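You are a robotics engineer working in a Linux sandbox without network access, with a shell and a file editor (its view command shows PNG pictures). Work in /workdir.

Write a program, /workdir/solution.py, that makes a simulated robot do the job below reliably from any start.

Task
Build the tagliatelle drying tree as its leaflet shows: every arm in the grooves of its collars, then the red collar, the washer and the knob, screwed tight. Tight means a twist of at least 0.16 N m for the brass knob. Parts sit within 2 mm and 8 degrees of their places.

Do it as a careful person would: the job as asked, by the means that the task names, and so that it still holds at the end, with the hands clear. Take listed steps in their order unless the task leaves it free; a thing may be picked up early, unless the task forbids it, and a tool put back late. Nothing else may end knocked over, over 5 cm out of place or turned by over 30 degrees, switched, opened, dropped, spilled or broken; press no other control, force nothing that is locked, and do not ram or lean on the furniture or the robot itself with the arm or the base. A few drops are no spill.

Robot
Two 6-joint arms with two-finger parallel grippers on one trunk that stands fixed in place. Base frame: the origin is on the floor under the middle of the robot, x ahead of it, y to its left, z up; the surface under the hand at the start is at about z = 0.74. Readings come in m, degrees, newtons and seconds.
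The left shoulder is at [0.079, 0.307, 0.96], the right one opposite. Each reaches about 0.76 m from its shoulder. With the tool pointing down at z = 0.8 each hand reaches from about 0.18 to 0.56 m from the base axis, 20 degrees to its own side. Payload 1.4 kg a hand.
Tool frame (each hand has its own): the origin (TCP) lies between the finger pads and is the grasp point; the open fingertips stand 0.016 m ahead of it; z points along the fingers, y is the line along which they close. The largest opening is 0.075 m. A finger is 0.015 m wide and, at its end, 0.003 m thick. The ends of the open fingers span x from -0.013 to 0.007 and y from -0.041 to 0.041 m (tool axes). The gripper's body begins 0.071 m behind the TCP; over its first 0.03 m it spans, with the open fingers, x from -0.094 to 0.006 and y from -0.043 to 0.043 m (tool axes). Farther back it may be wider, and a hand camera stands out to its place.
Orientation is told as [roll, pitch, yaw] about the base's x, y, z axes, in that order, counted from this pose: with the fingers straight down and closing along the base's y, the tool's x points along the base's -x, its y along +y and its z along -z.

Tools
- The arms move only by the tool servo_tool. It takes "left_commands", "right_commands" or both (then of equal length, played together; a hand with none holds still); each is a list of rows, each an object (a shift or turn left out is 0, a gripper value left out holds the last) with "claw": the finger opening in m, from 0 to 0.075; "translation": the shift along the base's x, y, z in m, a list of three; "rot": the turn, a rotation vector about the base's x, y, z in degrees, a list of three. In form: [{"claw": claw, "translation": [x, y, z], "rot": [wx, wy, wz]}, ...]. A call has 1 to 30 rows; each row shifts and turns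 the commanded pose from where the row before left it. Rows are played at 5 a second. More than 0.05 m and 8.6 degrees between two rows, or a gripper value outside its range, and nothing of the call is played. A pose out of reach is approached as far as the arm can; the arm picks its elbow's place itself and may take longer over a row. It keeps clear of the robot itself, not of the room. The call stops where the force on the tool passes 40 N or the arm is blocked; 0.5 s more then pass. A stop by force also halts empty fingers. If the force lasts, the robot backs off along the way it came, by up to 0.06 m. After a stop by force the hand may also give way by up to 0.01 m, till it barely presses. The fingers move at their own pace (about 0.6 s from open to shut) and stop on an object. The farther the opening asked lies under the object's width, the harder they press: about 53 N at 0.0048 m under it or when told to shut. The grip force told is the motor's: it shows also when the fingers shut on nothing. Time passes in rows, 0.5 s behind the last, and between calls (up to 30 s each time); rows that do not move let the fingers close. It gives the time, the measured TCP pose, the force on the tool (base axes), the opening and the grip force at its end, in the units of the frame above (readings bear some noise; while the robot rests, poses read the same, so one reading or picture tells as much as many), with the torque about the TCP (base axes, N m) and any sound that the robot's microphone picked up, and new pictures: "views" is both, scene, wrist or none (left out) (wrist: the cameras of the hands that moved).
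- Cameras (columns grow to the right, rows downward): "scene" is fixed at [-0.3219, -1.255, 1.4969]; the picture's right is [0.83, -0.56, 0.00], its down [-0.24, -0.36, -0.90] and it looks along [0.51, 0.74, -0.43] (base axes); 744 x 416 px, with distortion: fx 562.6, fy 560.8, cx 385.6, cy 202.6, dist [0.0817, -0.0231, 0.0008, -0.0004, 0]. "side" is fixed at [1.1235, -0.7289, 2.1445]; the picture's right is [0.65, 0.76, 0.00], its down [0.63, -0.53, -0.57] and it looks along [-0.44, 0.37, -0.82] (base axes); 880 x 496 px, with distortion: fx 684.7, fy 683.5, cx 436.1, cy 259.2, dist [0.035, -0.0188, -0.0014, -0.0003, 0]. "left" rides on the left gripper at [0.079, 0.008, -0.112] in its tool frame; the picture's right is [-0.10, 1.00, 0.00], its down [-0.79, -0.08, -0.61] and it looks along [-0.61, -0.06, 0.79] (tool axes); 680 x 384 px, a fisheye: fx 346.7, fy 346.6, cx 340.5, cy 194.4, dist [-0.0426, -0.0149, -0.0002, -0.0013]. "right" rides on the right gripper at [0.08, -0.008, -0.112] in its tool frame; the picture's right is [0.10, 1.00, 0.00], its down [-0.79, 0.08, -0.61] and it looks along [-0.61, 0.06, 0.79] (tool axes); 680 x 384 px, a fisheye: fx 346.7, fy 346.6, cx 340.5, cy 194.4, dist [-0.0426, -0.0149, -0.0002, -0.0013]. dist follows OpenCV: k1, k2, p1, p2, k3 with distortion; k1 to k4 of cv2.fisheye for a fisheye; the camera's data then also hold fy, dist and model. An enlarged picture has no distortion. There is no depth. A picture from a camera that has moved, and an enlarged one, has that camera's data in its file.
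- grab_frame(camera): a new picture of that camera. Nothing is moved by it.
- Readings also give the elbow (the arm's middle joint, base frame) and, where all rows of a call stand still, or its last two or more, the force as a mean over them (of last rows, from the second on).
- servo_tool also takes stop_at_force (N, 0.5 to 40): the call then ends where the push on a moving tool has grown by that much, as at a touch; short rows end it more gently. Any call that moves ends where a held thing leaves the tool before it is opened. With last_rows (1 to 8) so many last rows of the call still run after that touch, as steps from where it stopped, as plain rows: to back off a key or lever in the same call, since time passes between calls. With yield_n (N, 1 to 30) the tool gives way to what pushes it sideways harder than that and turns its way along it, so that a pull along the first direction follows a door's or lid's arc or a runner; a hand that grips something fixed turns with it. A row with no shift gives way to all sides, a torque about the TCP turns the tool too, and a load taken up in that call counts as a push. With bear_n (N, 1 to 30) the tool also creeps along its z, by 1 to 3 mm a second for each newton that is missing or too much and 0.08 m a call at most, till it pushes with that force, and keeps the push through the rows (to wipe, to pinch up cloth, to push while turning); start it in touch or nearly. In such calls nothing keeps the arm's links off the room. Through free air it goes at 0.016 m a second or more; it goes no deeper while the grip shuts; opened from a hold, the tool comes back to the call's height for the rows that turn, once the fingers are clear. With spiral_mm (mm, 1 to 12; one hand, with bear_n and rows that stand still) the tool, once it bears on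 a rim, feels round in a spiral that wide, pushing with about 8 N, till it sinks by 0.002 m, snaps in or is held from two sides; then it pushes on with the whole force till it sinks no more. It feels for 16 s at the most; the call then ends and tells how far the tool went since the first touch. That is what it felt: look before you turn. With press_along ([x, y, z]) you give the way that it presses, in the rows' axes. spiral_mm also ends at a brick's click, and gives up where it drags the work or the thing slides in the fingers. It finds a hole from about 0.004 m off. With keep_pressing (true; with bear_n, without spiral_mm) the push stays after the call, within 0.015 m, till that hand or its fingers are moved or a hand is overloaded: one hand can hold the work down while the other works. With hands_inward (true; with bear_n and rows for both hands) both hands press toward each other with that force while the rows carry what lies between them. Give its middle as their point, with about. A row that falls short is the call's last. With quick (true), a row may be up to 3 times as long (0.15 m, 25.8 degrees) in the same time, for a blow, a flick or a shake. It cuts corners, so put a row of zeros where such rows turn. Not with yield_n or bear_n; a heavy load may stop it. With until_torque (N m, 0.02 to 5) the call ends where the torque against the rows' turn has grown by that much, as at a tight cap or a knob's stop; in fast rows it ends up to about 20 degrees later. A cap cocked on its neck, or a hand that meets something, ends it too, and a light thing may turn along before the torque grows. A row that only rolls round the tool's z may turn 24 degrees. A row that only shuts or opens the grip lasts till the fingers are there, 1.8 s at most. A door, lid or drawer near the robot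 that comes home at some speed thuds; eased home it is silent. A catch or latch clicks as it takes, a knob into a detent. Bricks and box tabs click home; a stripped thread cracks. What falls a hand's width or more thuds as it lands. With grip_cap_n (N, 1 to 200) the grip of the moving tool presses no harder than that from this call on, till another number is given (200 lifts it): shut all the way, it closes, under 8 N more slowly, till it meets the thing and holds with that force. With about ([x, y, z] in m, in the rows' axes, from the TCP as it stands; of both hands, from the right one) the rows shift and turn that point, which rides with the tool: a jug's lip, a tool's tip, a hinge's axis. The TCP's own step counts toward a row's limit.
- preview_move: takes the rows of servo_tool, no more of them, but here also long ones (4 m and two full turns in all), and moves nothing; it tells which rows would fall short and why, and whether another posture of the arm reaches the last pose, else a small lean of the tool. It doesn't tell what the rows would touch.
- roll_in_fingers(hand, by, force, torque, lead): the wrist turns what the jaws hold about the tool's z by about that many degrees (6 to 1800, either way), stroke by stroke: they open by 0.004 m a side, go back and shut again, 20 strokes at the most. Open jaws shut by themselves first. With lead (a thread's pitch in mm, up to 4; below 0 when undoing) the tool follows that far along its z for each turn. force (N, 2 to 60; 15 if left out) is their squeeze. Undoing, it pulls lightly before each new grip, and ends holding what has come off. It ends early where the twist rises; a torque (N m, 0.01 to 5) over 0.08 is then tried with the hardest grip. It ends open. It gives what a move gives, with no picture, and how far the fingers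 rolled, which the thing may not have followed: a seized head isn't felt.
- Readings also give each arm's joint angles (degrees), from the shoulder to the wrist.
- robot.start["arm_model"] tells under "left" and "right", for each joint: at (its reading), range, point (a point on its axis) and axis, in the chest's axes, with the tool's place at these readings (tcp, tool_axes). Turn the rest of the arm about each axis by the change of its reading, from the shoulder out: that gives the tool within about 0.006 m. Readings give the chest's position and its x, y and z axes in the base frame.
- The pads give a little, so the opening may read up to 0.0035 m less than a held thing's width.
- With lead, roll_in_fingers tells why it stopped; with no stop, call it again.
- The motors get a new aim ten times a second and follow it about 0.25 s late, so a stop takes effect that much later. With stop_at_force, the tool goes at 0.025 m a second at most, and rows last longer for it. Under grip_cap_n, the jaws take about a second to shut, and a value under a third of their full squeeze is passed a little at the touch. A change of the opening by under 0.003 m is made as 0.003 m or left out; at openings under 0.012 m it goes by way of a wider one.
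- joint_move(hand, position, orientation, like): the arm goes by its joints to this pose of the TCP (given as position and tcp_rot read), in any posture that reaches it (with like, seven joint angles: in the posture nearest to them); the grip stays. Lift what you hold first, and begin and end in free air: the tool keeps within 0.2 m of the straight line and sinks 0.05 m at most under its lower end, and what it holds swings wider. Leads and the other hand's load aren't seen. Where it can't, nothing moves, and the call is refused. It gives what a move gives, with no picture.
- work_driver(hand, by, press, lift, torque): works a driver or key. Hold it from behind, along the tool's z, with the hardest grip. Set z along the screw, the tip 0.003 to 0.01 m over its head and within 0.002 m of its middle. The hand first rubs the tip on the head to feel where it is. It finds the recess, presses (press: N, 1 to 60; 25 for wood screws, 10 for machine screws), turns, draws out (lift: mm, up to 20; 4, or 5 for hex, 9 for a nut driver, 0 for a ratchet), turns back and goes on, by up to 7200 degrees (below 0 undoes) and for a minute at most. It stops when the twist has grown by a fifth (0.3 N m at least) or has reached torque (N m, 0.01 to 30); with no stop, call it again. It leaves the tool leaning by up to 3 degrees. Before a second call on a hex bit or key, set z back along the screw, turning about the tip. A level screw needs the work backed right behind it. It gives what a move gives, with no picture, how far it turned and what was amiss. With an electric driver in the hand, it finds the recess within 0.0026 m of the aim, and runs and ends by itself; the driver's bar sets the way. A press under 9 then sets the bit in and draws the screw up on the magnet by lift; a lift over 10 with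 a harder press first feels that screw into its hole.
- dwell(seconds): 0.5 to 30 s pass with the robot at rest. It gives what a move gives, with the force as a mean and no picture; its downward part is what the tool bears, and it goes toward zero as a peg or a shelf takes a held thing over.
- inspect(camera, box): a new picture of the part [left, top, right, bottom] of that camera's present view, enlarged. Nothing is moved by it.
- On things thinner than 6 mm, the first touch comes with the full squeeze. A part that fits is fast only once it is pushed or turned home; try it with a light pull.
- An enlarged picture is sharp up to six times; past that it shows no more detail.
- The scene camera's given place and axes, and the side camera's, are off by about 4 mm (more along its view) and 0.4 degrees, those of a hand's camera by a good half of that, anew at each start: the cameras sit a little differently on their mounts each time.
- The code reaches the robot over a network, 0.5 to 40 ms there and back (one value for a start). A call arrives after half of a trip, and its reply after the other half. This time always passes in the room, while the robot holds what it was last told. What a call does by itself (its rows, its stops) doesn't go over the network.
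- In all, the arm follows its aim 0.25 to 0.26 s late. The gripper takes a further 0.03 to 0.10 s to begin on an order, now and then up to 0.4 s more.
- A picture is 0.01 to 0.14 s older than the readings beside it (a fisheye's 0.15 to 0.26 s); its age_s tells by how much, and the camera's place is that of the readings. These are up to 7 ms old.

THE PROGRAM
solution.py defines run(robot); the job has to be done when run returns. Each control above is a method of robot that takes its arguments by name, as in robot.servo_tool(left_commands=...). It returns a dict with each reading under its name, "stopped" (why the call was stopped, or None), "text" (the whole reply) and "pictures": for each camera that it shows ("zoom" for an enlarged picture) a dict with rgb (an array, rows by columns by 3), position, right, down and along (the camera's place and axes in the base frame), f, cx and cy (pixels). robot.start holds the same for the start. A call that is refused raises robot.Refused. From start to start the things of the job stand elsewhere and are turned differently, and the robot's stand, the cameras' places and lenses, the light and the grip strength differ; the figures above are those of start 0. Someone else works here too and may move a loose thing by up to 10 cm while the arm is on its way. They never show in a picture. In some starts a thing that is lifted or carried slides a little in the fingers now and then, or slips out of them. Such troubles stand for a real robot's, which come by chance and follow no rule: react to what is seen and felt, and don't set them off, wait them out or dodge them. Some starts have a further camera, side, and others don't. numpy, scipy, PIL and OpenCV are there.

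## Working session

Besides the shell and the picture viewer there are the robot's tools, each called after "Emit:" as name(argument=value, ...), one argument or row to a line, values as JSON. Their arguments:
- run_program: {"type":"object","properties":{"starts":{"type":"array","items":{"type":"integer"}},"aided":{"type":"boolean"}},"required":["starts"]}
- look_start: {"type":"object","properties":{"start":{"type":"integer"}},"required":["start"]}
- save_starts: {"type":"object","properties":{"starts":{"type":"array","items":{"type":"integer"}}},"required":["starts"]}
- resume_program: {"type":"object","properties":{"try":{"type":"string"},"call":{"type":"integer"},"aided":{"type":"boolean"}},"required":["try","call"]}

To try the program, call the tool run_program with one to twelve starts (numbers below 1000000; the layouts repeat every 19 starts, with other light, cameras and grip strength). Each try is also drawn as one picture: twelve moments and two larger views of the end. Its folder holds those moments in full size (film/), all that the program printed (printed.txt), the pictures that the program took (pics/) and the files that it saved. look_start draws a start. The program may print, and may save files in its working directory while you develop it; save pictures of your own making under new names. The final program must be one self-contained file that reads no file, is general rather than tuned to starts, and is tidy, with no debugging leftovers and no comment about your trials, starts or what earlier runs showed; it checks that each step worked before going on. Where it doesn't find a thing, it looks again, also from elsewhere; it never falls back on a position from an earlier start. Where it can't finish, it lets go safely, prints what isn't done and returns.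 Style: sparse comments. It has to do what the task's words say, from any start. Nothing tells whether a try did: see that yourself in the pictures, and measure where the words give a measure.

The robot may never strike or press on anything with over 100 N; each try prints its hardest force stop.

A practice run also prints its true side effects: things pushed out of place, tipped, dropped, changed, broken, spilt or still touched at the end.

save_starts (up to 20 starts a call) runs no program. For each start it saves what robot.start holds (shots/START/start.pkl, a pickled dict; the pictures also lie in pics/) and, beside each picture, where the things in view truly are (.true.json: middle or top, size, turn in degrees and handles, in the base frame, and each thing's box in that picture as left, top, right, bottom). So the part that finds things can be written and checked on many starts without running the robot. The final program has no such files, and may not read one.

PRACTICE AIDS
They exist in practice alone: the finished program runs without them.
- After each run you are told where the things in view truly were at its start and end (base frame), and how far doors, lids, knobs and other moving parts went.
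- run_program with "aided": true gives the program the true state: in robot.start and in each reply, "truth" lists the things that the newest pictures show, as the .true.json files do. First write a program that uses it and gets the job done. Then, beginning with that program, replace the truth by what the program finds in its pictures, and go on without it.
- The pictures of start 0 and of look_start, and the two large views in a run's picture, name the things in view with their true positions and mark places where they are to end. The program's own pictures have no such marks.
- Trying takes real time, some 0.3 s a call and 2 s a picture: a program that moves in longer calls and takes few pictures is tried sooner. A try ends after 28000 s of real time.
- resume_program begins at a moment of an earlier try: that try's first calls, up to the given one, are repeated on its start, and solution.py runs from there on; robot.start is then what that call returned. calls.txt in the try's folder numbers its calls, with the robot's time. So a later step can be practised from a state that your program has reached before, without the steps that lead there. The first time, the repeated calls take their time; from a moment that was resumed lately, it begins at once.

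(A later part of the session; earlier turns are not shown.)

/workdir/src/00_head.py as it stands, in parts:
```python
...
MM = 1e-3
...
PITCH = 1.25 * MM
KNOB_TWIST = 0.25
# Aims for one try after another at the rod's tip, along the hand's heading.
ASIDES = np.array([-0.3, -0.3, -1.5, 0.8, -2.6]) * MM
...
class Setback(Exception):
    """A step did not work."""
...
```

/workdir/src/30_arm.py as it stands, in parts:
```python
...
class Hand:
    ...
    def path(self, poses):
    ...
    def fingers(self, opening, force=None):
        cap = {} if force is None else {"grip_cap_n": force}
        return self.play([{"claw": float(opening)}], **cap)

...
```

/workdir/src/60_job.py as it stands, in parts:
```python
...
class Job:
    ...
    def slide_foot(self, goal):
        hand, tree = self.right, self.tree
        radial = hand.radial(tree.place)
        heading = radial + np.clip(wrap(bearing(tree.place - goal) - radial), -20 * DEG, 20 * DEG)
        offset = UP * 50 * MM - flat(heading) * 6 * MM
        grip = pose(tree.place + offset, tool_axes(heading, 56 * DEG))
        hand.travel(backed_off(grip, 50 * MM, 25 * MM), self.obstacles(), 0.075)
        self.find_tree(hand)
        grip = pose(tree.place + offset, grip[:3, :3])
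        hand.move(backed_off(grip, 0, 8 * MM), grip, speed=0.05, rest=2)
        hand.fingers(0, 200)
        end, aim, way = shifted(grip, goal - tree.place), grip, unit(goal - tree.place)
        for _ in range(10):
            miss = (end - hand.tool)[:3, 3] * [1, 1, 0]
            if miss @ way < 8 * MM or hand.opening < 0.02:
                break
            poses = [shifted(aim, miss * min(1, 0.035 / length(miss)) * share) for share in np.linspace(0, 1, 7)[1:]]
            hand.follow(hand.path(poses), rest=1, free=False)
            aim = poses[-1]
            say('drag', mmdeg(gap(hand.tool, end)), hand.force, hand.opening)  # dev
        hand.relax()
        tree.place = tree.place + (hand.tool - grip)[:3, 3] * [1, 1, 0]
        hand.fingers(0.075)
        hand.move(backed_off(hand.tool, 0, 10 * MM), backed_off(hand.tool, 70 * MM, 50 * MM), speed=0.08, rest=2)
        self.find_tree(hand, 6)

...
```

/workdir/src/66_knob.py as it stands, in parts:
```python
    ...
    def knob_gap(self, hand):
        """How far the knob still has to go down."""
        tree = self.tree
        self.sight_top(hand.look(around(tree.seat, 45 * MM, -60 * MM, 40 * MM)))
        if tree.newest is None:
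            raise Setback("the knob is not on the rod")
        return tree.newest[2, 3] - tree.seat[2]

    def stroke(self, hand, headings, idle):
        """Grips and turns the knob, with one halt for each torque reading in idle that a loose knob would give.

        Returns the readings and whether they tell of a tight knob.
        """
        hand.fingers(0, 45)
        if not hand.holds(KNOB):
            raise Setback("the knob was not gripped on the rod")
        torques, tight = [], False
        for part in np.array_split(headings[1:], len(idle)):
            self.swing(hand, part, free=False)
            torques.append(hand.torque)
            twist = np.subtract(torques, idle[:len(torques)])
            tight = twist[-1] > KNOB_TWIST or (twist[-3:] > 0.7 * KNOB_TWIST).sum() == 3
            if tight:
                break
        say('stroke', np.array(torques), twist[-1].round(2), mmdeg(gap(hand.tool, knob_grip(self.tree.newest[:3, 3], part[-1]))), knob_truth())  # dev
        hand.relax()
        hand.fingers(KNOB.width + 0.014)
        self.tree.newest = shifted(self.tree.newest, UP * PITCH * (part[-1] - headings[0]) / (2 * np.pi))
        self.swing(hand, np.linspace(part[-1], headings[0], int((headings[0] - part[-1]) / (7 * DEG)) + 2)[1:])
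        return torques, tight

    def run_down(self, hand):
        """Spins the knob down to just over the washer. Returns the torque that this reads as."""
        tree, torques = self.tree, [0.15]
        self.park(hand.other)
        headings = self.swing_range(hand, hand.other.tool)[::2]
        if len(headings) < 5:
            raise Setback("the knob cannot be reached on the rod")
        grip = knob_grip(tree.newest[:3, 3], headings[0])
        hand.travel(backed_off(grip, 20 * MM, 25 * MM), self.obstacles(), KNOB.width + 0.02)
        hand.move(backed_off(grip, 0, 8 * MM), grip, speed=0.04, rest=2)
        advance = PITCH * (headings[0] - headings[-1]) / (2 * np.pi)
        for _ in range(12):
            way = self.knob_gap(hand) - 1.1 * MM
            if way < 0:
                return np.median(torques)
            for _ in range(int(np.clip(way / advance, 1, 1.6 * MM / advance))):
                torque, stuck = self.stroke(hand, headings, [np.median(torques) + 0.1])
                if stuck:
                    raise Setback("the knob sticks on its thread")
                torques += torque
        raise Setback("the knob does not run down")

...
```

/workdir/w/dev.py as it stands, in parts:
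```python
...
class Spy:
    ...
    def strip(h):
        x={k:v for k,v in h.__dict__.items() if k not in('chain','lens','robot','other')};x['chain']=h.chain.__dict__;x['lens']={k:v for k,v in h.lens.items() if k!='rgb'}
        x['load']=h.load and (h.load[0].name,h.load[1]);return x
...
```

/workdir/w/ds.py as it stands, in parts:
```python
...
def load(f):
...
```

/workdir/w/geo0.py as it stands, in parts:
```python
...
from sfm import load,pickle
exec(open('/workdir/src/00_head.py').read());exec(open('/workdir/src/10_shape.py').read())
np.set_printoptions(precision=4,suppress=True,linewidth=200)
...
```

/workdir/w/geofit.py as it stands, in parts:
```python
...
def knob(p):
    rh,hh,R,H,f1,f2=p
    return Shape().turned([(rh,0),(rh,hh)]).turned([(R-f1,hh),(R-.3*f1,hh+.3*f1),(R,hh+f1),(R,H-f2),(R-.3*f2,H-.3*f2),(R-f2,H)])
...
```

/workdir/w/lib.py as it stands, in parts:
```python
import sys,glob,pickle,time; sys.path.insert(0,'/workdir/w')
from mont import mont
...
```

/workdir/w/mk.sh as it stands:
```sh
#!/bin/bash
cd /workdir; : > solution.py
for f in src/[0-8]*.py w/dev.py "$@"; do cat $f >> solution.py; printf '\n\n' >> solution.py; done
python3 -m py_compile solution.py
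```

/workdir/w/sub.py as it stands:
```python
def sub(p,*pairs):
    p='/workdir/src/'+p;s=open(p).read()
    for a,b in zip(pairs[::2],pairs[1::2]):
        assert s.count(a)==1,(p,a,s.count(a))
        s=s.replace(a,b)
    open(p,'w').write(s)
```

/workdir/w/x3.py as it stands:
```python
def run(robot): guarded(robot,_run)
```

```bash
cd /workdir; python3 - <<'E'
import pickle
for n,name,kw,r in pickle.load(open('runs/032_start38/log.pkl','rb')):
    if name=='servo_tool' and 'right_commands' in kw: print(n,r['time_s'],r['right_opening'],r['right_grasp_force'],r['right_joint angles'],r['right_position'],r['right_tcp_rot'],r['right_moment'])
print()
for n,name,kw,r in pickle.load(open('runs/031_start38/log.pkl','rb')):
    if 697<=n<=711 and name=='servo_tool': print(n,r['time_s'],r['right_opening'],r['right_grasp_force'],r['right_joint angles'],r['right_tcp_rot'],r['right_force'],r['right_moment'],r['left_force'])
E
ls runs/031_start38/dbg | tail -4; ls runs/032_start38/pics | tail -3
```

```text
717 1477.0 0.054 0.1 [8.0, 18.7, 0.0, 75.2, 65.8, 40.1, -63.7] [0.4498, -0.1424, 1.048] [0.7, -52.8, 80.8] [-0.02, 0.02, 0.05]
718 1479.2 0.054 0.1 [11.1, 18.9, 0.0, 81.1, 57.0, 41.4, -59.8] [0.4532, -0.1216, 1.022] [0.9, -52.5, 81.0] [0.07, 0.05, 0.05]
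719 1480.5 0.0329 40.7 [11.1, 18.7, 0.0, 81.5, 56.6, 41.4, -59.5] [0.4526, -0.1216, 1.0217] [1.0, -52.5, 80.6] [0.11, 0.18, 0.19]
720 1481.6 0.0329 40.6 [11.0, 18.3, 0.0, 82.2, 55.7, 41.4, -59.0] [0.453, -0.1224, 1.0212] [0.8, -52.7, 80.3] [0.02, 0.22, 0.59]
722 1482.8 0.0329 40.9 [10.6, 20.1, 0.0, 79.5, 59.0, 40.7, -61.2] [0.454, -0.1237, 1.0212] [2.0, -52.6, 80.7] [-0.07, -0.05, -0.19]
724 1484.0 0.0326 40.2 [10.4, 21.2, 0.0, 78.0, 61.1, 39.9, -63.3] [0.454, -0.1237, 1.0214] [2.2, -52.8, 81.9] [-0.03, -0.08, -0.21]
726 1485.2 0.0326 39.1 [10.4, 22.1, 0.0, 76.5, 63.1, 39.4, -65.3] [0.4536, -0.1233, 1.0215] [2.2, -52.9, 83.2] [-0.05, 0.15, -0.18]
728 1486.4 0.0324 38.5 [10.1, 23.4, 0.0, 74.7, 65.6, 38.8, -67.6] [0.454, -0.1241, 1.0217] [2.3, -53.0, 84.5] [-0.08, 0.05, -0.24]
730 1487.6 0.0324 39.1 [10.1, 24.2, 0.0, 73.3, 67.4, 38.6, -69.0] [0.4537, -0.1238, 1.0218] [2.5, -52.9, 85.2] [-0.1, 0.11, -0.43]
732 1488.8 0.0324 38.6 [10.1, 25.7, 0.0, 70.9, 70.3, 38.5, -71.2] [0.4536, -0.1236, 1.022] [2.9, -52.6, 86.2] [-0.17, 0.1, -0.45]
734 1490.0 0.0324 38.1 [9.8, 27.4, 0.0, 68.3, 73.6, 37.9, -74.1] [0.4539, -0.125, 1.0222] [3.2, -52.8, 87.6] [-0.31, 0.17, -0.38]
736 1491.2 0.0324 38.4 [10.1, 28.4, 0.0, 66.6, 75.7, 37.8, -75.8] [0.453, -0.1227, 1.0223] [3.2, -52.7, 89.0] [-0.21, 0.19, -0.49]
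738 1492.4 0.0326 38.8 [10.0, 30.0, 0.0, 64.0, 78.7, 37.6, -78.3] [0.4533, -0.1232, 1.0224] [3.3, -52.7, 90.3] [-0.24, 0.07, -0.55]
740 1493.6 0.0326 40.0 [9.9, 30.9, 0.0, 62.6, 80.6, 37.2, -80.2] [0.4536, -0.1233, 1.0225] [3.1, -52.9, 91.5] [-0.27, 0.16, -0.52]
742 1494.8 0.0329 40.3 [10.1, 32.9, 0.0, 59.4, 84.2, 37.1, -83.1] [0.4532, -0.1223, 1.0225] [3.4, -52.9, 93.1] [-0.22, 0.19, -0.48]

697 1448.0 0.048 0.1 [10.8, 19.5, 0.0, 80.8, 57.2, 41.2, -59.9] [1.7, -52.5, 80.1] [-8.3, 1.4, -2.9] [-0.11, -0.07, -0.06] [2.3, -1.3, 0.7]
698 1449.4 0.0331 41.1 [10.7, 19.6, 0.0, 80.5, 57.6, 40.9, -60.1] [2.1, -52.7, 80.0] [-4.4, -0.1, 1.3] [-0.05, -0.18, -0.05] [1.9, -1.9, 0.0]
699 1450.5 0.0331 41.5 [11.4, 16.4, 0.0, 85.4, 51.1, 42.6, -54.0] [1.6, -52.9, 76.7] [6.5, -1.3, 0.9] [0.12, 0.12, 0.07] [2.0, -1.8, 0.2]
700 1451.6 0.0331 41.1 [12.1, 14.2, 0.0, 88.6, 46.6, 45.4, -48.7] [1.4, -52.2, 72.9] [7.8, 0.0, 1.1] [0.13, 0.05, 0.13] [2.2, -1.3, 0.3]
701 1452.9 0.0331 40.4 [12.7, 12.0, 0.0, 91.7, 42.3, 48.0, -43.8] [1.3, -51.9, 69.1] [9.7, -0.3, 2.4] [-0.02, 0.23, 0.18] [2.9, -0.8, -0.2]
702 1454.0 0.0331 41.7 [13.1, 9.7, 0.0, 95.3, 37.4, 50.3, -38.7] [1.2, -52.4, 65.2] [8.5, -0.4, 0.8] [0.1, -0.02, 0.09] [2.6, -0.9, 0.3]
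703 1455.2 0.0331 41.2 [14.0, 8.2, 0.0, 97.4, 34.4, 53.7, -34.4] [1.1, -51.9, 61.5] [8.4, 0.9, 1.6] [-0.04, 0.14, 0.2] [1.3, -0.9, -0.1]
704 1456.4 0.0331 41.2 [14.9, 6.5, 0.0, 99.9, 31.2, 57.0, -30.0] [1.0, -51.8, 57.5] [8.0, 0.9, 2.2] [0.01, 0.1, 0.15] [2.2, -1.6, -0.4]
705 1457.5 0.0331 41.2 [15.9, 5.2, 0.0, 101.6, 28.9, 60.7, -25.9] [0.9, -51.4, 53.6] [6.8, -0.3, -0.1] [0.03, -0.02, 0.13] [2.2, -1.9, 0.3]
706 1458.6 0.0331 40.2 [16.8, 4.1, 0.0, 103.1, 26.9, 64.1, -22.4] [0.7, -51.3, 50.0] [7.8, -0.2, 0.9] [0.06, -0.01, 0.16] [2.3, -0.8, -0.8]
707 1459.8 0.0331 40.5 [17.9, 3.0, 0.0, 104.5, 25.0, 68.0, -18.5] [0.6, -51.2, 45.9] [7.9, 0.4, 2.2] [-0.05, -0.03, 0.14] [2.6, -1.0, 0.4]
708 1460.9 0.0331 41.0 [19.1, 2.3, 0.0, 105.4, 23.9, 72.1, -14.8] [0.5, -50.8, 41.8] [7.8, 2.0, 1.2] [-0.02, -0.06, 0.13] [2.3, -0.7, 0.1]
709 1462.0 0.0331 40.5 [20.0, 1.5, 0.0, 106.5, 22.5, 75.4, -12.0] [0.2, -51.0, 38.7] [5.9, 0.1, 0.3] [0.06, 0.17, 0.37] [1.8, -0.5, 0.1]
710 1463.0 0.0331 40.8 [20.0, 1.6, 0.0, 106.5, 22.6, 75.2, -12.1] [0.3, -51.0, 38.8] [-1.0, -0.7, -0.3] [0.12, -0.02, 0.1] [2.7, -1.3, 0.2]
711 1463.7 0.048 0.1 [19.9, 1.6, 0.0, 106.4, 22.6, 75.2, -12.2] [0.3, -51.0, 38.8] [-2.2, 0.4, -3.1] [0.04, -0.04, -0.06] [1.9, -0.8, 1.0]
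0578_top.jpg
0584_top.jpg
0590_top.jpg
0713_top.jpg
804_zoom.png
806_zoom.json
806_zoom.png
```

```bash
cd /workdir; cat > /tmp/e.py <<'E'
import sys;sys.path.insert(0,'/workdir/w')
from sub import sub
sub('00_head.py','KNOB_TWIST = 0.25\n','')
sub('66_knob.py','''        """Grips and turns the knob, with one halt for each torque reading in idle that a loose knob would give.

        Returns the readings and whether they tell of a tight knob.
        """
        hand.fingers(0, 45)
''','''        """Grips and turns the knob, with one halt for each torque in idle, which a loose knob would read as.

        Returns the readings and whether they tell of a tight knob. The grip slips before the thread can strip.
        """
        hand.fingers(0, 42)
''','''            tight = twist[-1] > KNOB_TWIST or (twist[-3:] > 0.7 * KNOB_TWIST).sum() == 3
''','''            tight = np.maximum(twist - 0.12, 0).sum() > 0.25
''','''        tree, torques = self.tree, [0.15]''','''        tree, torques = self.tree, []''',
'''        for _ in range(12):
            way = self.knob_gap(hand) - 1.1 * MM
            if way < 0:
                return np.median(torques)
            for _ in range(int(np.clip(way / advance, 1, 1.6 * MM / advance))):
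                torque, stuck = self.stroke(hand, headings, [np.median(torques) + 0.1])
                if stuck:
                    raise Setback("the knob sticks on its thread")
                torques += torque
''','''        for _ in range(10):
            way = self.knob_gap(hand) - 0.9 * MM
            if way < 0:
                return np.median(torques or 0.15)
            for _ in range(int(np.clip(way / advance, 1, 2 * MM / advance))):
                torques += self.stroke(hand, headings, [np.inf])[0]
''')
E
python3 /tmp/e.py; w/mk.sh w/x3.py
```

```text
(no output)
```

Emit:
run_program(
  starts=[13,14,15,16],
  aided=true,
)

```text
start 13: the program ran to its end; ended at 1565 s after 731 calls; force stops 0; side effects: none; picture: runs/033_start13/film.png
truly, at the start (base frame, m): marble tree foot middle [0.55, -0.03, 0.876], turned -87.0 degrees; drying arm middle [0.537, 0.369, 0.761], turned 2.0 degrees; drying arm middle [0.538, 0.321, 0.761], turned 2.0 degrees; drying arm middle [0.539, 0.273, 0.761], turned 2.0 degrees; drying arm middle [0.541, 0.225, 0.761], turned 2.0 degrees; drying arm middle [0.542, 0.177, 0.761], turned 2.0 degrees; drying arm middle [0.544, 0.129, 0.761], turned 2.0 degrees; grooved collar middle [0.692, -0.384, 0.751], turned 103.0 degrees; grooved collar middle [0.704, -0.286, 0.751], turned -16.0 degrees; grooved collar middle [0.423, -0.202, 0.756], turned -35.0 degrees; grooved collar middle [0.5, -0.223, 0.756], turned -58.0 degrees; grooved collar middle [0.504, -0.327, 0.756], turned -113.0 degrees; red top collar middle [0.609, -0.205, 0.752], turned 40.0 degrees; wide washer middle [0.443, -0.285, 0.755], turned -90.0 degrees; brass knob middle [0.383, -0.272, 0.753], turned -23.0 degrees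; drying arm tray middle [0.54, 0.249, 0.748], turned -88.0 degrees
truly, at the end (base frame, m): marble tree foot middle [0.514, -0.048, 0.876], turned -86.0 degrees; drying arm middle [0.513, -0.048, 0.982], turned -106.0 degrees; drying arm middle [0.514, -0.047, 0.958], turned 41.0 degrees; drying arm middle [0.514, -0.047, 0.934], turned 8.0 degrees; drying arm middle [0.514, -0.048, 0.91], turned -25.0 degrees; drying arm middle [0.514, -0.048, 0.886], turned -55.0 degrees; drying arm middle [0.514, -0.049, 0.862], turned -85.0 degrees; grooved collar middle [0.514, -0.047, 0.946], turned -156.0 degrees; grooved collar middle [0.513, -0.048, 0.922], turned -8.0 degrees; grooved collar middle [0.514, -0.048, 0.898], turned -40.0 degrees; grooved collar middle [0.514, -0.047, 0.874], turned -70.0 degrees; grooved collar middle [0.513, -0.048, 0.97], turned -122.0 degrees; red top collar middle [0.513, -0.048, 0.99], turned 76.0 degrees; wide washer middle [0.513, -0.048, 0.998], turned -54.0 degrees; brass knob middle [0.514, -0.048, 1.011], turned 159.0 degrees; collar tray middle [0.515, -0.285, 0.748], turned -90.0 degrees
The tree is built and its knob is tight.

start 14: the program ran to its end; ended at 1642 s after 810 calls; force stops 0; side effects: none; picture: runs/033_start14/film.png
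truly, at the start (base frame, m): marble tree foot middle [0.515, 0.04, 0.876], turned -95.0 degrees; drying arm middle [0.49, 0.42, 0.761], turned 0.0 degrees; drying arm middle [0.49, 0.372, 0.761], turned 0.0 degrees; drying arm middle [0.49, 0.324, 0.761], turned 0.0 degrees; drying arm middle [0.49, 0.276, 0.761], turned 0.0 degrees; drying arm middle [0.49, 0.228, 0.761], turned 0.0 degrees; drying arm middle [0.49, 0.18, 0.761], turned 0.0 degrees; grooved collar middle [0.531, -0.386, 0.751], turned -46.0 degrees; grooved collar middle [0.62, -0.273, 0.751], turned 114.0 degrees; grooved collar middle [0.449, -0.152, 0.756], turned 149.0 degrees; grooved collar middle [0.465, -0.235, 0.756], turned -15.0 degrees; grooved collar middle [0.412, -0.31, 0.756], turned 77.0 degrees; red top collar middle [0.556, -0.164, 0.752], turned -130.0 degrees; wide washer middle [0.393, -0.235, 0.755], turned -90.0 degrees; brass knob middle [0.333, -0.231, 0.754], turned 97.0 degrees; collar tray middle [0.465, -0.235, 0.748], turned -90.0 degrees
truly, at the end (base frame, m): marble tree foot middle [0.479, 0.013, 0.876], turned -96.0 degrees; drying arm middle [0.487, 0.424, 0.761], turned 2.0 degrees; drying arm middle [0.488, 0.377, 0.761], turned 2.0 degrees; drying arm middle [0.479, 0.013, 0.933], turned -5.0 degrees; drying arm middle [0.48, 0.012, 0.886], turned -66.0 degrees; drying arm middle [0.479, 0.012, 0.909], turned -36.0 degrees; drying arm middle [0.479, 0.013, 0.862], turned -95.0 degrees; grooved collar middle [0.531, -0.386, 0.751], turned -46.0 degrees; grooved collar middle [0.479, 0.013, 0.945], turned -170.0 degrees; grooved collar middle [0.479, 0.013, 0.874], turned 99.0 degrees; grooved collar middle [0.479, 0.013, 0.898], turned -51.0 degrees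; grooved collar middle [0.479, 0.012, 0.921], turned 159.0 degrees; red top collar middle [0.556, -0.164, 0.752], turned -130.0 degrees; wide washer middle [0.393, -0.235, 0.755], turned -90.0 degrees; brass knob middle [0.333, -0.231, 0.754], turned 97.0 degrees; drying arm tray middle [0.49, 0.3, 0.748], turned -90.0 degrees
Not finished: the tree is not where it was. Not yet in place: arm, collar, arm, red collar, washer, knob.

start 15: the program ran to its end; ended at 1830 s after 842 calls; force stops 0; side effects: none; picture: runs/033_start15/film.png
truly, at the start (base frame, m): marble tree foot middle [0.556, 0.082, 0.876], turned -177.0 degrees; drying arm middle [0.464, 0.469, 0.761], turned 0.0 degrees; drying arm middle [0.464, 0.421, 0.761], turned 0.0 degrees; drying arm middle [0.464, 0.373, 0.761], turned 0.0 degrees; drying arm middle [0.464, 0.325, 0.761], turned 0.0 degrees; drying arm middle [0.464, 0.277, 0.761], turned 0.0 degrees; drying arm middle [0.464, 0.229, 0.761], turned 0.0 degrees; grooved collar middle [0.659, -0.209, 0.751], turned 108.0 degrees; grooved collar middle [0.531, -0.211, 0.756], turned 166.0 degrees; grooved collar middle [0.449, -0.14, 0.756], turned -112.0 degrees; grooved collar middle [0.447, -0.208, 0.756], turned -17.0 degrees; grooved collar middle [0.444, -0.276, 0.756], turned -62.0 degrees; red top collar middle [0.521, -0.143, 0.752], turned -72.0 degrees; wide washer middle [0.375, -0.205, 0.755], turned -92.0 degrees; brass knob middle [0.342, -0.252, 0.756], turned 76.0 degrees; drying arm tray middle [0.464, 0.349, 0.748], turned -90.0 degrees
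truly, at the end (base frame, m): marble tree foot middle [0.476, 0.016, 0.876], turned 180.0 degrees; drying arm middle [0.476, 0.016, 0.981], turned -24.0 degrees; drying arm middle [0.476, 0.015, 0.957], turned -58.0 degrees; drying arm middle [0.476, 0.015, 0.933], turned -90.0 degrees; drying arm middle [0.476, 0.015, 0.909], turned -120.0 degrees; drying arm middle [0.476, 0.015, 0.886], turned 29.0 degrees; drying arm middle [0.477, 0.015, 0.862], turned 0.0 degrees; grooved collar middle [0.476, 0.016, 0.969], turned 139.0 degrees; grooved collar middle [0.476, 0.015, 0.921], turned -105.0 degrees; grooved collar middle [0.476, 0.015, 0.874], turned -166.0 degrees; grooved collar middle [0.476, 0.015, 0.898], turned 45.0 degrees; grooved collar middle [0.476, 0.016, 0.945], turned -74.0 degrees; red top collar middle [0.476, 0.016, 0.99], turned -23.0 degrees; wide washer middle [0.476, 0.015, 0.998], turned -68.0 degrees; brass knob middle [0.476, 0.016, 1.011], turned 56.0 degrees; drying arm tray middle [0.464, 0.349, 0.748], turned -90.0 degrees
Not finished: the right hand cannot reach [0.48 0.01 1.02]. Not yet in place: knob.

start 16: the program ran to its end; ended at 1501 s after 744 calls; force stops 0; side effects: none; picture: runs/033_start16/film.png
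truly, at the start (base frame, m): marble tree foot middle [0.509, -0.025, 0.876], turned 109.0 degrees; drying arm middle [0.54, 0.37, 0.761], turned 0.0 degrees; drying arm middle [0.54, 0.322, 0.761], turned 0.0 degrees; drying arm middle [0.54, 0.274, 0.761], turned 0.0 degrees; drying arm middle [0.54, 0.226, 0.761], turned 0.0 degrees; drying arm middle [0.54, 0.178, 0.761], turned 0.0 degrees; drying arm middle [0.54, 0.13, 0.761], turned 0.0 degrees; grooved collar middle [0.597, -0.336, 0.756], turned -165.0 degrees; grooved collar middle [0.579, -0.432, 0.751], turned 157.0 degrees; grooved collar middle [0.451, -0.2, 0.756], turned 157.0 degrees; grooved collar middle [0.523, -0.249, 0.756], turned -85.0 degrees; grooved collar middle [0.506, -0.337, 0.756], turned -139.0 degrees; red top collar middle [0.587, -0.217, 0.752], turned -70.0 degrees; wide washer middle [0.443, -0.285, 0.755], turned -90.0 degrees; brass knob middle [0.427, -0.334, 0.756], turned -163.0 degrees; collar tray middle [0.515, -0.285, 0.748], turned -90.0 degrees
truly, at the end (base frame, m): marble tree foot middle [0.509, -0.025, 0.876], turned 109.0 degrees; drying arm middle [0.509, -0.026, 0.981], turned -99.0 degrees; drying arm middle [0.51, -0.025, 0.957], turned 49.0 degrees; drying arm middle [0.51, -0.025, 0.933], turned 19.0 degrees; drying arm middle [0.51, -0.025, 0.909], turned -11.0 degrees; drying arm middle [0.51, -0.025, 0.886], turned -42.0 degrees; drying arm middle [0.51, -0.026, 0.862], turned -71.0 degrees; grooved collar middle [0.51, -0.025, 0.945], turned -147.0 degrees; grooved collar middle [0.51, -0.025, 0.969], turned -115.0 degrees; grooved collar middle [0.51, -0.025, 0.874], turned 124.0 degrees; grooved collar middle [0.51, -0.026, 0.898], turned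 -26.0 degrees; grooved collar middle [0.51, -0.026, 0.921], turned -176.0 degrees; red top collar middle [0.509, -0.026, 0.99], turned -99.0 degrees; wide washer middle [0.509, -0.026, 0.998], turned -38.0 degrees; brass knob middle [0.509, -0.025, 1.01], turned -43.0 degrees; collar tray middle [0.515, -0.285, 0.748], turned -90.0 degrees
The tree is built and its knob is tight.
```

```bash
cd /workdir; for s in 13 14 15 16; do echo == $s; grep -c . runs/033_start$s/log.txt; grep "SETBACK\|stop\|sound\|Trace" runs/033_start$s/log.txt | cut -c1-200 | head -30; done
```

```text
== 13
452
455 1001s SETBACK the red collar was not gripped
== 14
549
358 726s SETBACK the tree is not where it was
389 790s SETBACK the tree is not where it was
429 868s SETBACK the tree is not where it was
457 928s SETBACK the tree is not where it was
491 994s SETBACK the tree is not where it was
522 1060s SETBACK the tree is not where it was
556 1127s SETBACK the tree is not where it was
593 1200s SETBACK the tree is not where it was
636 1281s SETBACK the tree is not where it was
670 1350s SETBACK the tree is not where it was
701 1413s SETBACK the tree is not where it was
732 1481s SETBACK the tree is not where it was
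763 1543s SETBACK the tree is not where it was
800 1619s SETBACK the tree is not where it was
== 15
495
634 1358s SETBACK the right hand cannot reach [0.48 0.01 1.02]
648 1391s SETBACK the right hand cannot reach [0.48 0.01 1.02]
663 1425s SETBACK the right hand cannot reach [0.48 0.01 1.02]
678 1460s SETBACK the right hand cannot reach [0.48 0.01 1.02]
694 1495s SETBACK the right hand cannot reach [0.48 0.01 1.02]
710 1530s SETBACK the right hand cannot reach [0.48 0.01 1.02]
726 1565s SETBACK the right hand cannot reach [0.48 0.01 1.02]
741 1601s SETBACK the right hand cannot reach [0.48 0.01 1.02]
756 1636s SETBACK the right hand cannot reach [0.48 0.01 1.02]
772 1670s SETBACK the right hand cannot reach [0.48 0.01 1.02]
788 1706s SETBACK the right hand cannot reach [0.48 0.01 1.02]
803 1740s SETBACK the right hand cannot reach [0.48 0.01 1.02]
819 1776s SETBACK the right hand cannot reach [0.48 0.01 1.02]
834 1810s SETBACK the right hand cannot reach [0.48 0.01 1.02]
== 16
426
```

```bash
cd /workdir; for s in 13 15 16; do echo == $s; awk '/checkpoint started/{f=1} f' runs/033_start$s/log.txt | cut -c1-250 | awk '/brace/{g=1} g' | head -24; done
```

```text
== 13
665 1470s brace 1.4908757773241494 [ 67.74  92.36 244.  ] -65.55198630639917 51.99999999999999
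689 1505s stroke [0.13 0.15 0.12 0.14 0.14 0.15 0.14 0.1  0.13 0.09 0.13 0.11 0.1  0.12 0.14 0.11 0.14 0.11] -0.02 [ 0.12 -0.89 -1.63 -0.6   0.27  0.51] ((0.999, -122.0), ([0.514, -0.048], -86.0), 76.0)
711 1532s stroke [0.11 0.12 0.15 0.15 0.15 0.12 0.12 0.14 0.16 0.13 0.12 0.15 0.15 0.12 0.14 0.15 0.15 0.17] 0.05 [ 0.85 -0.49  0.44 -0.48 -0.14  0.1 ] ((0.999, 167.0), ([0.514, -0.048], -86.0), 76.0)
717 1540s stroke [0.34 0.48] 0.35 [ 0.22  0.13  1.1   0.84 -0.77  1.17] ((0.999, 159.0), ([0.514, -0.048], -86.0), 76.0)
721 1543s top 0.69 trunk 0.67 above 0.09 yaw -0.4 off -29.1 [ 0.39 -0.74  0.62 -1.97  0.05 -2.19] | TRUE brass above -1 off ideal 65 tilt 0
723 1547s checkpoint add_knob14
== 15
630 1349s brace 2.2105359498482406 [ 86.9  -73.44 244.  ] -13.590694801640606 51.99999999999999
630 1349s brace 2.479631053008157 [-39.4  106.55 220.  ] -67.53644158019327 42.00000000000001
634 1358s SETBACK the right hand cannot reach [0.48 0.01 1.02]
643 1374s check tree 0.68 [ 0.51  0.78 -0.57] [('marble', [0.476, 0.016, 0.876], 0.74, 180.0, 0)]
643 1374s turn 0.70 0.71 0.1
646 1384s top 0.68 trunk 0.76 above -0.83 yaw -7.2 off -27.1 [ 0.13  0.56 -1.16 -0.4  -0.45 -0.02] | TRUE brass above -1 off ideal 56 tilt 0
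646 1384s brace 2.2113100814022904 [ 86.9  -73.44 244.  ] -13.501985859970715 51.99999999999999
646 1384s brace 2.4674067501102117 [-40.27 106.05 220.  ] -67.37801324952852 42.0
648 1391s SETBACK the right hand cannot reach [0.48 0.01 1.02]
657 1407s check tree 0.67 [ 1.58 -0.84 -0.66] [('marble', [0.476, 0.016, 0.876], 0.74, 180.0, 0)]
657 1407s turn 0.69 0.69 0.1
660 1417s top 0.69 trunk 0.80 above 0.76 yaw -9.0 off -29.0 [ 0.47 -0.79  0.76 -1.08 -0.21 -1.83] | TRUE brass above -1 off ideal 56 tilt 0
660 1417s brace 2.2113100814022904 [ 86.9  -73.44 244.  ] -13.501985859970715 51.99999999999999
660 1417s brace 2.4674067501102117 [-40.27 106.05 220.  ] -67.37801324952852 42.0
663 1425s SETBACK the right hand cannot reach [0.48 0.01 1.02]
672 1442s check tree 0.67 [ 0.92 -1.2   0.32] [('marble', [0.476, 0.016, 0.876], 0.74, 180.0, 0)]
672 1442s turn 0.68 0.69 0.1
675 1452s top 0.67 trunk 0.78 above 0.72 yaw -8.9 off -28.9 [ 0.47 -0.93 -0.05 -0.65 -0.    0.1 ] | TRUE brass above -1 off ideal 56 tilt 0
675 1452s brace 2.2113100814022904 [ 86.9  -73.44 244.  ] -13.501985859970715 51.99999999999999
675 1452s brace 2.4674067501102117 [-40.27 106.05 220.  ] -67.37801324952852 42.0
678 1460s SETBACK the right hand cannot reach [0.48 0.01 1.02]
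687 1476s check tree 0.68 [ 1.2  -0.81 -0.71] [('marble', [0.476, 0.016, 0.876], 0.74, 180.0, 0)]
687 1476s turn 0.68 0.67 0.1
690 1486s top 0.67 trunk 0.77 above 0.82 yaw -9.5 off -29.5 [ 0.47 -0.57  0.11 -0.85 -0.45 -0.6 ] | TRUE brass above -1 off ideal 56 tilt 0
== 16
629 1348s brace 1.3838758629890457 [ 44.89 105.61 244.  ] -64.09669331729992 51.99999999999999
653 1382s stroke [0.12 0.1  0.13 0.09 0.12 0.15 0.14 0.16 0.14 0.12 0.13 0.1  0.12 0.13 0.12 0.11 0.15 0.13] 0.0 [-1.58  0.15 -3.89 -0.01  0.33  0.89] ((0.999, -170.0), ([0.509, -0.025], 109.0), -93.0)
675 1409s stroke [0.12 0.12 0.11 0.13 0.13 0.09 0.12 0.12 0.1  0.15 0.12 0.13 0.15 0.11 0.12 0.15 0.12 0.14] 0.01 [-0.62 -0.1  -0.3  -0.29 -0.23  1.5 ] ((0.999, 122.0), ([0.509, -0.025], 109.0), -93.0)
697 1436s stroke [0.08 0.13 0.12 0.12 0.11 0.14 0.11 0.11 0.1  0.11 0.13 0.1  0.12 0.14 0.08 0.11 0.16 0.11] -0.02 [ 0.25  0.3  -0.48 -0.2  -0.25  1.33] ((0.999, 52.0), ([0.509, -0.025], 109.0), -93.0)
719 1463s stroke [0.1  0.15 0.07 0.13 0.12 0.12 0.11 0.14 0.1  0.12 0.11 0.14 0.16 0.14 0.11 0.16 0.15 0.12] -0.01 [-1.24  0.31 -1.26  0.28 -0.02  1.07] ((0.999, -21.0), ([0.509, -0.025], 109.0), -97.0)
730 1477s stroke [0.14 0.1  0.15 0.19 0.18 0.35 0.44] 0.32 [-0.13  1.28  1.49  0.3  -0.72  2.28] ((0.999, -43.0), ([0.509, -0.025], 109.0), -99.0)
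734 1480s top 0.72 trunk 0.70 above 0.23 yaw -0.8 off -50.8 [-0.41  0.34  1.32 -0.7  -0.24 -0.22] | TRUE brass above -1 off ideal 28 tilt 0
736 1485s checkpoint add_knob14
```

```bash
cd /workdir; for s in 13 15; do echo == $s; grep "top \|groove\|turn " runs/033_start$s/log.txt | cut -c1-200 | head -22; grep "stroke" runs/033_start$s/log.txt | head -22 | sed 's/.*((/((/' | tr '\n' ' '; done; echo; sed -n '/^35[0-9] /p;/^34[0-9] /p' runs/033_start14/log.txt | cut -c1-200
```

```text
== 13
56 113s groove 0.80 -84.35457161570376 [('marble', [0.514, -0.048, 0.877], 0.74, -85.0, 0)]
58 118s groove 0.75 -83.97096768378204 [('marble', [0.514, -0.048, 0.877], 0.74, -85.0, 0)]
91 189s top 0.86 trunk 0.86 above 0.36 yaw -84.3 off -0.1 [-0.05  0.14 -1.14  0.07  0.41 -0.07] | TRUE drying above 0 off ideal 0 tilt 0
126 263s top 0.72 trunk 0.86 above 0.15 yaw -83.9 off 0.2 [ 0.57  0.72 -1.35  0.03 -0.05  0.29] | TRUE grooved above 0 off ideal 1 tilt 0
162 335s top 0.85 trunk 0.78 above 0.42 yaw -53.8 off 0.3 [-0.2  -0.09 -1.08 -0.15  0.57  0.27] | TRUE drying above 0 off ideal 0 tilt 0
196 410s top 0.70 trunk 0.75 above -0.95 yaw -53.3 off 0.9 [ 1.26  1.17 -2.46  0.38 -0.08  1.  ] | TRUE grooved above 0 off ideal 1 tilt 0
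225 474s top 0.90 trunk 0.73 above 0.29 yaw -24.1 off 0.0 [-0.02  0.06 -1.21  0.5  -0.18 -0.17] | TRUE drying above 0 off ideal 0 tilt 0
256 538s top 0.74 trunk 0.64 above -0.72 yaw -24.3 off -0.2 [ 0.92  0.57 -2.22 -0.02  0.06 -0.03] | TRUE grooved above 0 off ideal 0 tilt 0
287 606s top 0.90 trunk 0.69 above 0.09 yaw 5.8 off -0.0 [-0.04 -0.11 -1.41  0.65  0.35 -0.32] | TRUE drying above -1 off ideal 0 tilt 0
321 675s top 0.74 trunk 0.57 above 0.25 yaw 5.4 off -0.4 [ 0.06  0.09 -1.25  0.36  0.2  -0.41] | TRUE grooved above -1 off ideal 0 tilt 0
350 732s top 0.92 trunk 0.71 above 3.12 yaw 15.8 off -20.1 [-0.02  0.11  1.62  0.49  0.32 -0.2 ] | TRUE drying above 2 off ideal -20 tilt 0
363 768s top 0.81 trunk 0.59 above 0.07 yaw 36.4 off 0.6 [ 0.06 -0.32 -1.43 -0.32 -0.03  0.51] | TRUE drying above -1 off ideal 1 tilt 0
397 839s top 0.70 trunk 0.62 above -0.32 yaw 35.6 off -0.3 [ 0.41  0.32 -1.82 -0.11 -0.   -0.33] | TRUE grooved above -1 off ideal 1 tilt 0
430 904s top 0.89 trunk 0.60 above 3.37 yaw -88.3 off 25.9 [-0.32  0.03  1.87  0.04  0.11  0.01] | TRUE drying above 2 off ideal 26 tilt 0
444 942s top 0.88 trunk 0.56 above 0.14 yaw 65.6 off -0.3 [ 0.   -0.04 -1.36  0.08  0.41 -0.51] | TRUE drying above -1 off ideal 1 tilt 0
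463 1015s turn 0.76 0.74 -0.3
495 1108s top 0.79 trunk 0.66 above -0.38 yaw 66.5 off 0.6 [ 0.42  0.51 -1.88 -0.02  0.07  0.45] | TRUE red above -1 off ideal 1 tilt 0
527 1165s top 0.96 trunk 0.60 above -0.12 yaw 27.4 off -0.0 [ 0.06 -0.53 -1.62  0.01 -0.2   0.11] | TRUE wide above -1 off ideal 22 tilt 0
566 1249s top 0.71 trunk 0.65 above 8.05 yaw -0.5 off -29.2 [ 0.01  0.61  0.54 -0.24  0.36 -0.55] | TRUE brass above 7 off ideal -38 tilt 0
592 1307s top 0.68 trunk 0.67 above 6.45 yaw -3.9 off -32.6 [-0.2  -0.68  0.35 -0.08  0.16 -3.39] | TRUE brass above 5 off ideal -47 tilt 0
618 1365s top 0.66 trunk 0.68 above 4.55 yaw -1.8 off -30.5 [-0.4  -0.67  0.04  0.22  0.01  2.12] | TRUE brass above 3 off ideal -58 tilt 0
644 1424s top 0.64 trunk 0.69 above 2.72 yaw 1.6 off -27.1 [-0.37 -1.41  0.12 -0.58  0.43  3.39] | TRUE brass above 1 off ideal -68 tilt 0
((1.006, 126.0), ([0.514, -0.048], -85.0), 67.0) ((1.006, 18.0), ([0.514, -0.048], -85.0), 66.0) ((1.006, -95.0), ([0.514, -0.048], -85.0), 66.0) ((1.005, 154.0), ([0.514, -0.048], -85.0), 66.0) ((1.005, 48.0), ([0.514, -0.048], -85.0), 66.0) ((1.004, -66.0), ([0.514, -0.048], -85.0), 66.0) ((1.004, -178.0), ([0.514, -0.048], -85.0), 67.0) ((1.004, 77.0), ([0.514, -0.048], -85.0), 67.0) ((1.003, -35.0), ([0.514, -0.048], -85.0), 67.0) ((1.003, -145.0), ([0.514, -0.048], -86.0), 67.0) ((1.003, 108.0), ([0.514, -0.048], -85.0), 67.0) ((1.002, -6.0), ([0.514, -0.048], -86.0), 67.0) ((1.002, -117.0), ([0.514, -0.048], -86.0), 67.0) ((1.001, 138.0), ([0.514, -0.048], -86.0), 67.0) ((1.001, 26.0), ([0.514, -0.048], -86.0), 67.0) ((1.001, -85.0), ([0.514, -0.048], -86.0), 67.0) ((1.0, 168.0), ([0.514, -0.048], -86.0), 67.0) ((1.0, 58.0), ([0.514, -0.048], -86.0), 67.0) ((1.0, -52.0), ([0.514, -0.048], -86.0), 74.0) ((0.999, -122.0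), ([0.514, -0.048], -86.0), 76.0) ((0.999, 167.0), ([0.514, -0.048], -86.0), 76.0) ((0.999, 159.0), ([0.514, -0.048], -86.0), 76.0) == 15
58 117s groove 0.80 -0.021212346738977216 [('marble', [0.476, 0.016, 0.877], 0.74, -180.0, 0)]
60 122s groove 0.80 -0.132588168048852 [('marble', [0.476, 0.016, 0.877], 0.74, -180.0, 0)]
94 191s top 0.95 trunk 0.88 above 0.16 yaw -0.2 off -0.1 [-0.04 -0.02 -1.34  0.72  0.08 -0.31] | TRUE drying above 0 off ideal 0 tilt 0
128 263s top 0.79 trunk 0.85 above 0.08 yaw 0.4 off 0.5 [ 0.18  0.3  -1.42 -0.04  0.13  0.11] | TRUE grooved above 0 off ideal 0 tilt 0
161 335s top 0.92 trunk 0.85 above 0.35 yaw 29.6 off -0.3 [-0.03 -0.14 -1.15  0.4   0.4  -0.37] | TRUE drying above 0 off ideal 0 tilt 0
200 419s top 0.78 trunk 0.72 above -0.38 yaw 30.2 off 0.3 [ 0.36  0.23 -1.88  0.22  0.07  0.01] | TRUE grooved above 0 off ideal 0 tilt 0
237 491s top 0.89 trunk 0.74 above 3.13 yaw 74.5 off 14.6 [ 0.04  0.11  1.63  0.06 -0.25  0.25] | TRUE drying above 2 off ideal 14 tilt 1
250 522s top 0.87 trunk 0.71 above 0.27 yaw 59.8 off -0.1 [ 0.03 -0.15 -1.23  0.19  0.45 -0.3 ] | TRUE drying above 0 off ideal 0 tilt 0
277 582s top 0.73 trunk 0.69 above -0.27 yaw 59.6 off -0.3 [ 0.1   0.3  -1.78  0.09 -0.06 -0.4 ] | TRUE grooved above 0 off ideal 0 tilt 0
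309 651s top 0.89 trunk 0.69 above -0.03 yaw -89.9 off 0.1 [-0.05  0.27 -1.53 -0.01 -0.12  0.01] | TRUE drying above 0 off ideal 0 tilt 0
337 709s top 0.72 trunk 0.69 above -0.40 yaw -89.6 off 0.4 [-0.01  0.89 -1.9   0.04 -0.06  0.13] | TRUE grooved above -1 off ideal 0 tilt 0
368 772s top 0.88 trunk 0.72 above 0.43 yaw -59.8 off 0.3 [-0.26  0.04 -1.07 -0.08  0.38  0.21] | TRUE drying above -1 off ideal 0 tilt 0
398 838s top 0.75 trunk 0.66 above -0.70 yaw -60.3 off -0.2 [ 1.15  1.11 -2.2   0.24 -0.03 -0.41] | TRUE grooved above -1 off ideal -1 tilt 0
424 889s top 0.88 trunk 0.67 above -0.20 yaw -29.9 off 0.1 [-0.25 -0.41 -1.7  -0.28  0.21  0.36] | TRUE drying above -1 off ideal 0 tilt 0
456 974s top 0.81 trunk 0.66 above -0.71 yaw -31.2 off -1.1 [ 1.13  0.7  -2.21 -0.04  0.18 -1.27] | TRUE red above -1 off ideal 1 tilt 0
487 1031s top 0.98 trunk 0.69 above -0.20 yaw 21.2 off 0.0 [ 0.06 -0.08 -1.7   0.12 -0.02  0.02] | TRUE wide above -1 off ideal -77 tilt 0
525 1113s top 0.72 trunk 0.74 above 8.17 yaw 1.1 off -18.9 [-0.43 -0.01  0.25 -0.4   0.12  1.07] | TRUE brass above 7 off ideal -83 tilt 0
551 1173s top 0.70 trunk 0.77 above 6.41 yaw 0.7 off -19.2 [-0.33 -1.    0.19 -0.81 -0.08 -0.32] | TRUE brass above 5 off ideal 87 tilt 0
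577 1232s top 0.71 trunk 0.74 above 4.45 yaw -1.5 off -21.5 [ 0.23 -0.68 -0.02 -1.16  0.09 -2.24] | TRUE brass above 3 off ideal 74 tilt 0
603 1291s top 0.74 trunk 0.75 above 2.55 yaw -3.9 off -23.9 [ 0.54 -0.99  0.05 -1.39  0.1  -2.45] | TRUE brass above 1 off ideal 64 tilt 0
624 1337s top 0.66 trunk 0.78 above 0.95 yaw -5.4 off -25.4 [ 0.53 -0.73 -0.04 -0.24  0.26 -1.49] | TRUE brass above 0 off ideal -17 tilt 0
630 1349s top 0.67 trunk 0.78 above 0.32 yaw -7.1 off -27.1 [ 0.48 -0.15 -0.24  0.5   0.24 -1.72] | TRUE brass above -1 off ideal 56 tilt 0
((1.006, -12.0), ([0.476, 0.016], -180.0), -29.0) ((1.006, -122.0), ([0.476, 0.016], -180.0), -29.0) ((1.006, 126.0), ([0.476, 0.016], -180.0), -29.0) ((1.005, 15.0), ([0.476, 0.016], -180.0), -29.0) ((1.005, -94.0), ([0.476, 0.016], -180.0), -29.0) ((1.005, 154.0), ([0.476, 0.016], -180.0), -29.0) ((1.004, 43.0), ([0.476, 0.016], 180.0), -29.0) ((1.004, -64.0), ([0.476, 0.016], 180.0), -29.0) ((1.003, -176.0), ([0.476, 0.016], 180.0), -29.0) ((1.003, 74.0), ([0.476, 0.016], 180.0), -26.0) ((1.003, -34.0), ([0.476, 0.016], 180.0), -26.0) ((1.002, -146.0), ([0.476, 0.016], 180.0), -26.0) ((1.002, 103.0), ([0.476, 0.016], 180.0), -24.0) ((1.002, -4.0), ([0.476, 0.016], 180.0), -24.0) ((1.001, -116.0), ([0.476, 0.016], 180.0), -24.0) ((1.001, 134.0), ([0.476, 0.016], 180.0), -24.0) ((1.0, 26.0), ([0.476, 0.016], 180.0), -24.0) ((1.0, -86.0), ([0.476, 0.016], 180.0), -23.0) ((1.0, 163.0), ([0.476, 0.016], 180.0), -24.0) ((0.999, 56.0), ([0.476, 0.016], 180.0), -24.0) 
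343 705s load 0.83 [ 0.11 -0.02 -0.08 -0.2   0.02  0.01] tilt 1.3 open 0.0229
343 705s   rod 0.59 0.00 [-1.35  1.93 -2.4 ] [0. 0. 0.]
344 705s   rod 0.82 0.83 [-0.14  1.1  -1.03] [-0.2  -0.19  0.64]
344 705s side 0.50 356 depth -1.54 hole [-2.88 -0.76 14.35]
346 710s load 0.83 [ 0.04  0.02 -0.01  0.08  0.    0.01] tilt 1.1 open 0.0229
346 710s   rod 0.73 0.00 [0.04 1.58 0.01] [0. 0. 0.]
347 710s   rod 0.81 0.83 [-0.13  1.27 -0.6 ] [-0.21 -0.17  0.64]
347 710s side 0.95 356 depth -0.58 hole [-3.35 -0.06 11.18]
349 714s load 0.82 [-0.01  0.02  0.01 -0.05  0.    0.02] tilt 1.1 open 0.0229
349 714s   rod 0.54 0.00 [-0.47  0.56 -2.5 ] [0. 0. 0.]
350 714s   rod 0.81 0.84 [-0.24  1.1  -0.57] [-0.19 -0.18  0.6 ]
350 714s side 0.54 356 depth -1.28 hole [-3.85  1.3  14.33]
352 718s load 0.83 [ 0.01  0.02  0.    0.04 -0.    0.01] tilt 1.3 open 0.0229
352 718s   rod 0.57 0.00 [-0.04  1.36 -2.23] [0. 0. 0.]
353 718s   rod 0.81 0.83 [-0.01  1.15 -1.1 ] [-0.15 -0.15  0.68]
353 718s side 0.53 356 depth -1.74 hole [-3.66  1.14 14.8 ]
355 723s load 0.83 [ 0.    0.   -0.    0.13  0.01  0.  ] tilt 1.5 open 0.0229
355 723s   rod 0.73 0.00 [ 0.42  0.89 -0.29] [0. 0. 0.]
356 723s   rod 0.81 0.83 [-0.    1.01 -1.02] [-0.19 -0.15  0.58]
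356 723s side 0.95 356 depth -0.01 hole [-1.61  0.67 13.4 ]
358 726s load 0.82 [-0.04 -0.01  0.02 -0.03 -0.01 -0.01] tilt 1.0 open 0.0229
358 726s SETBACK the tree is not where it was
```

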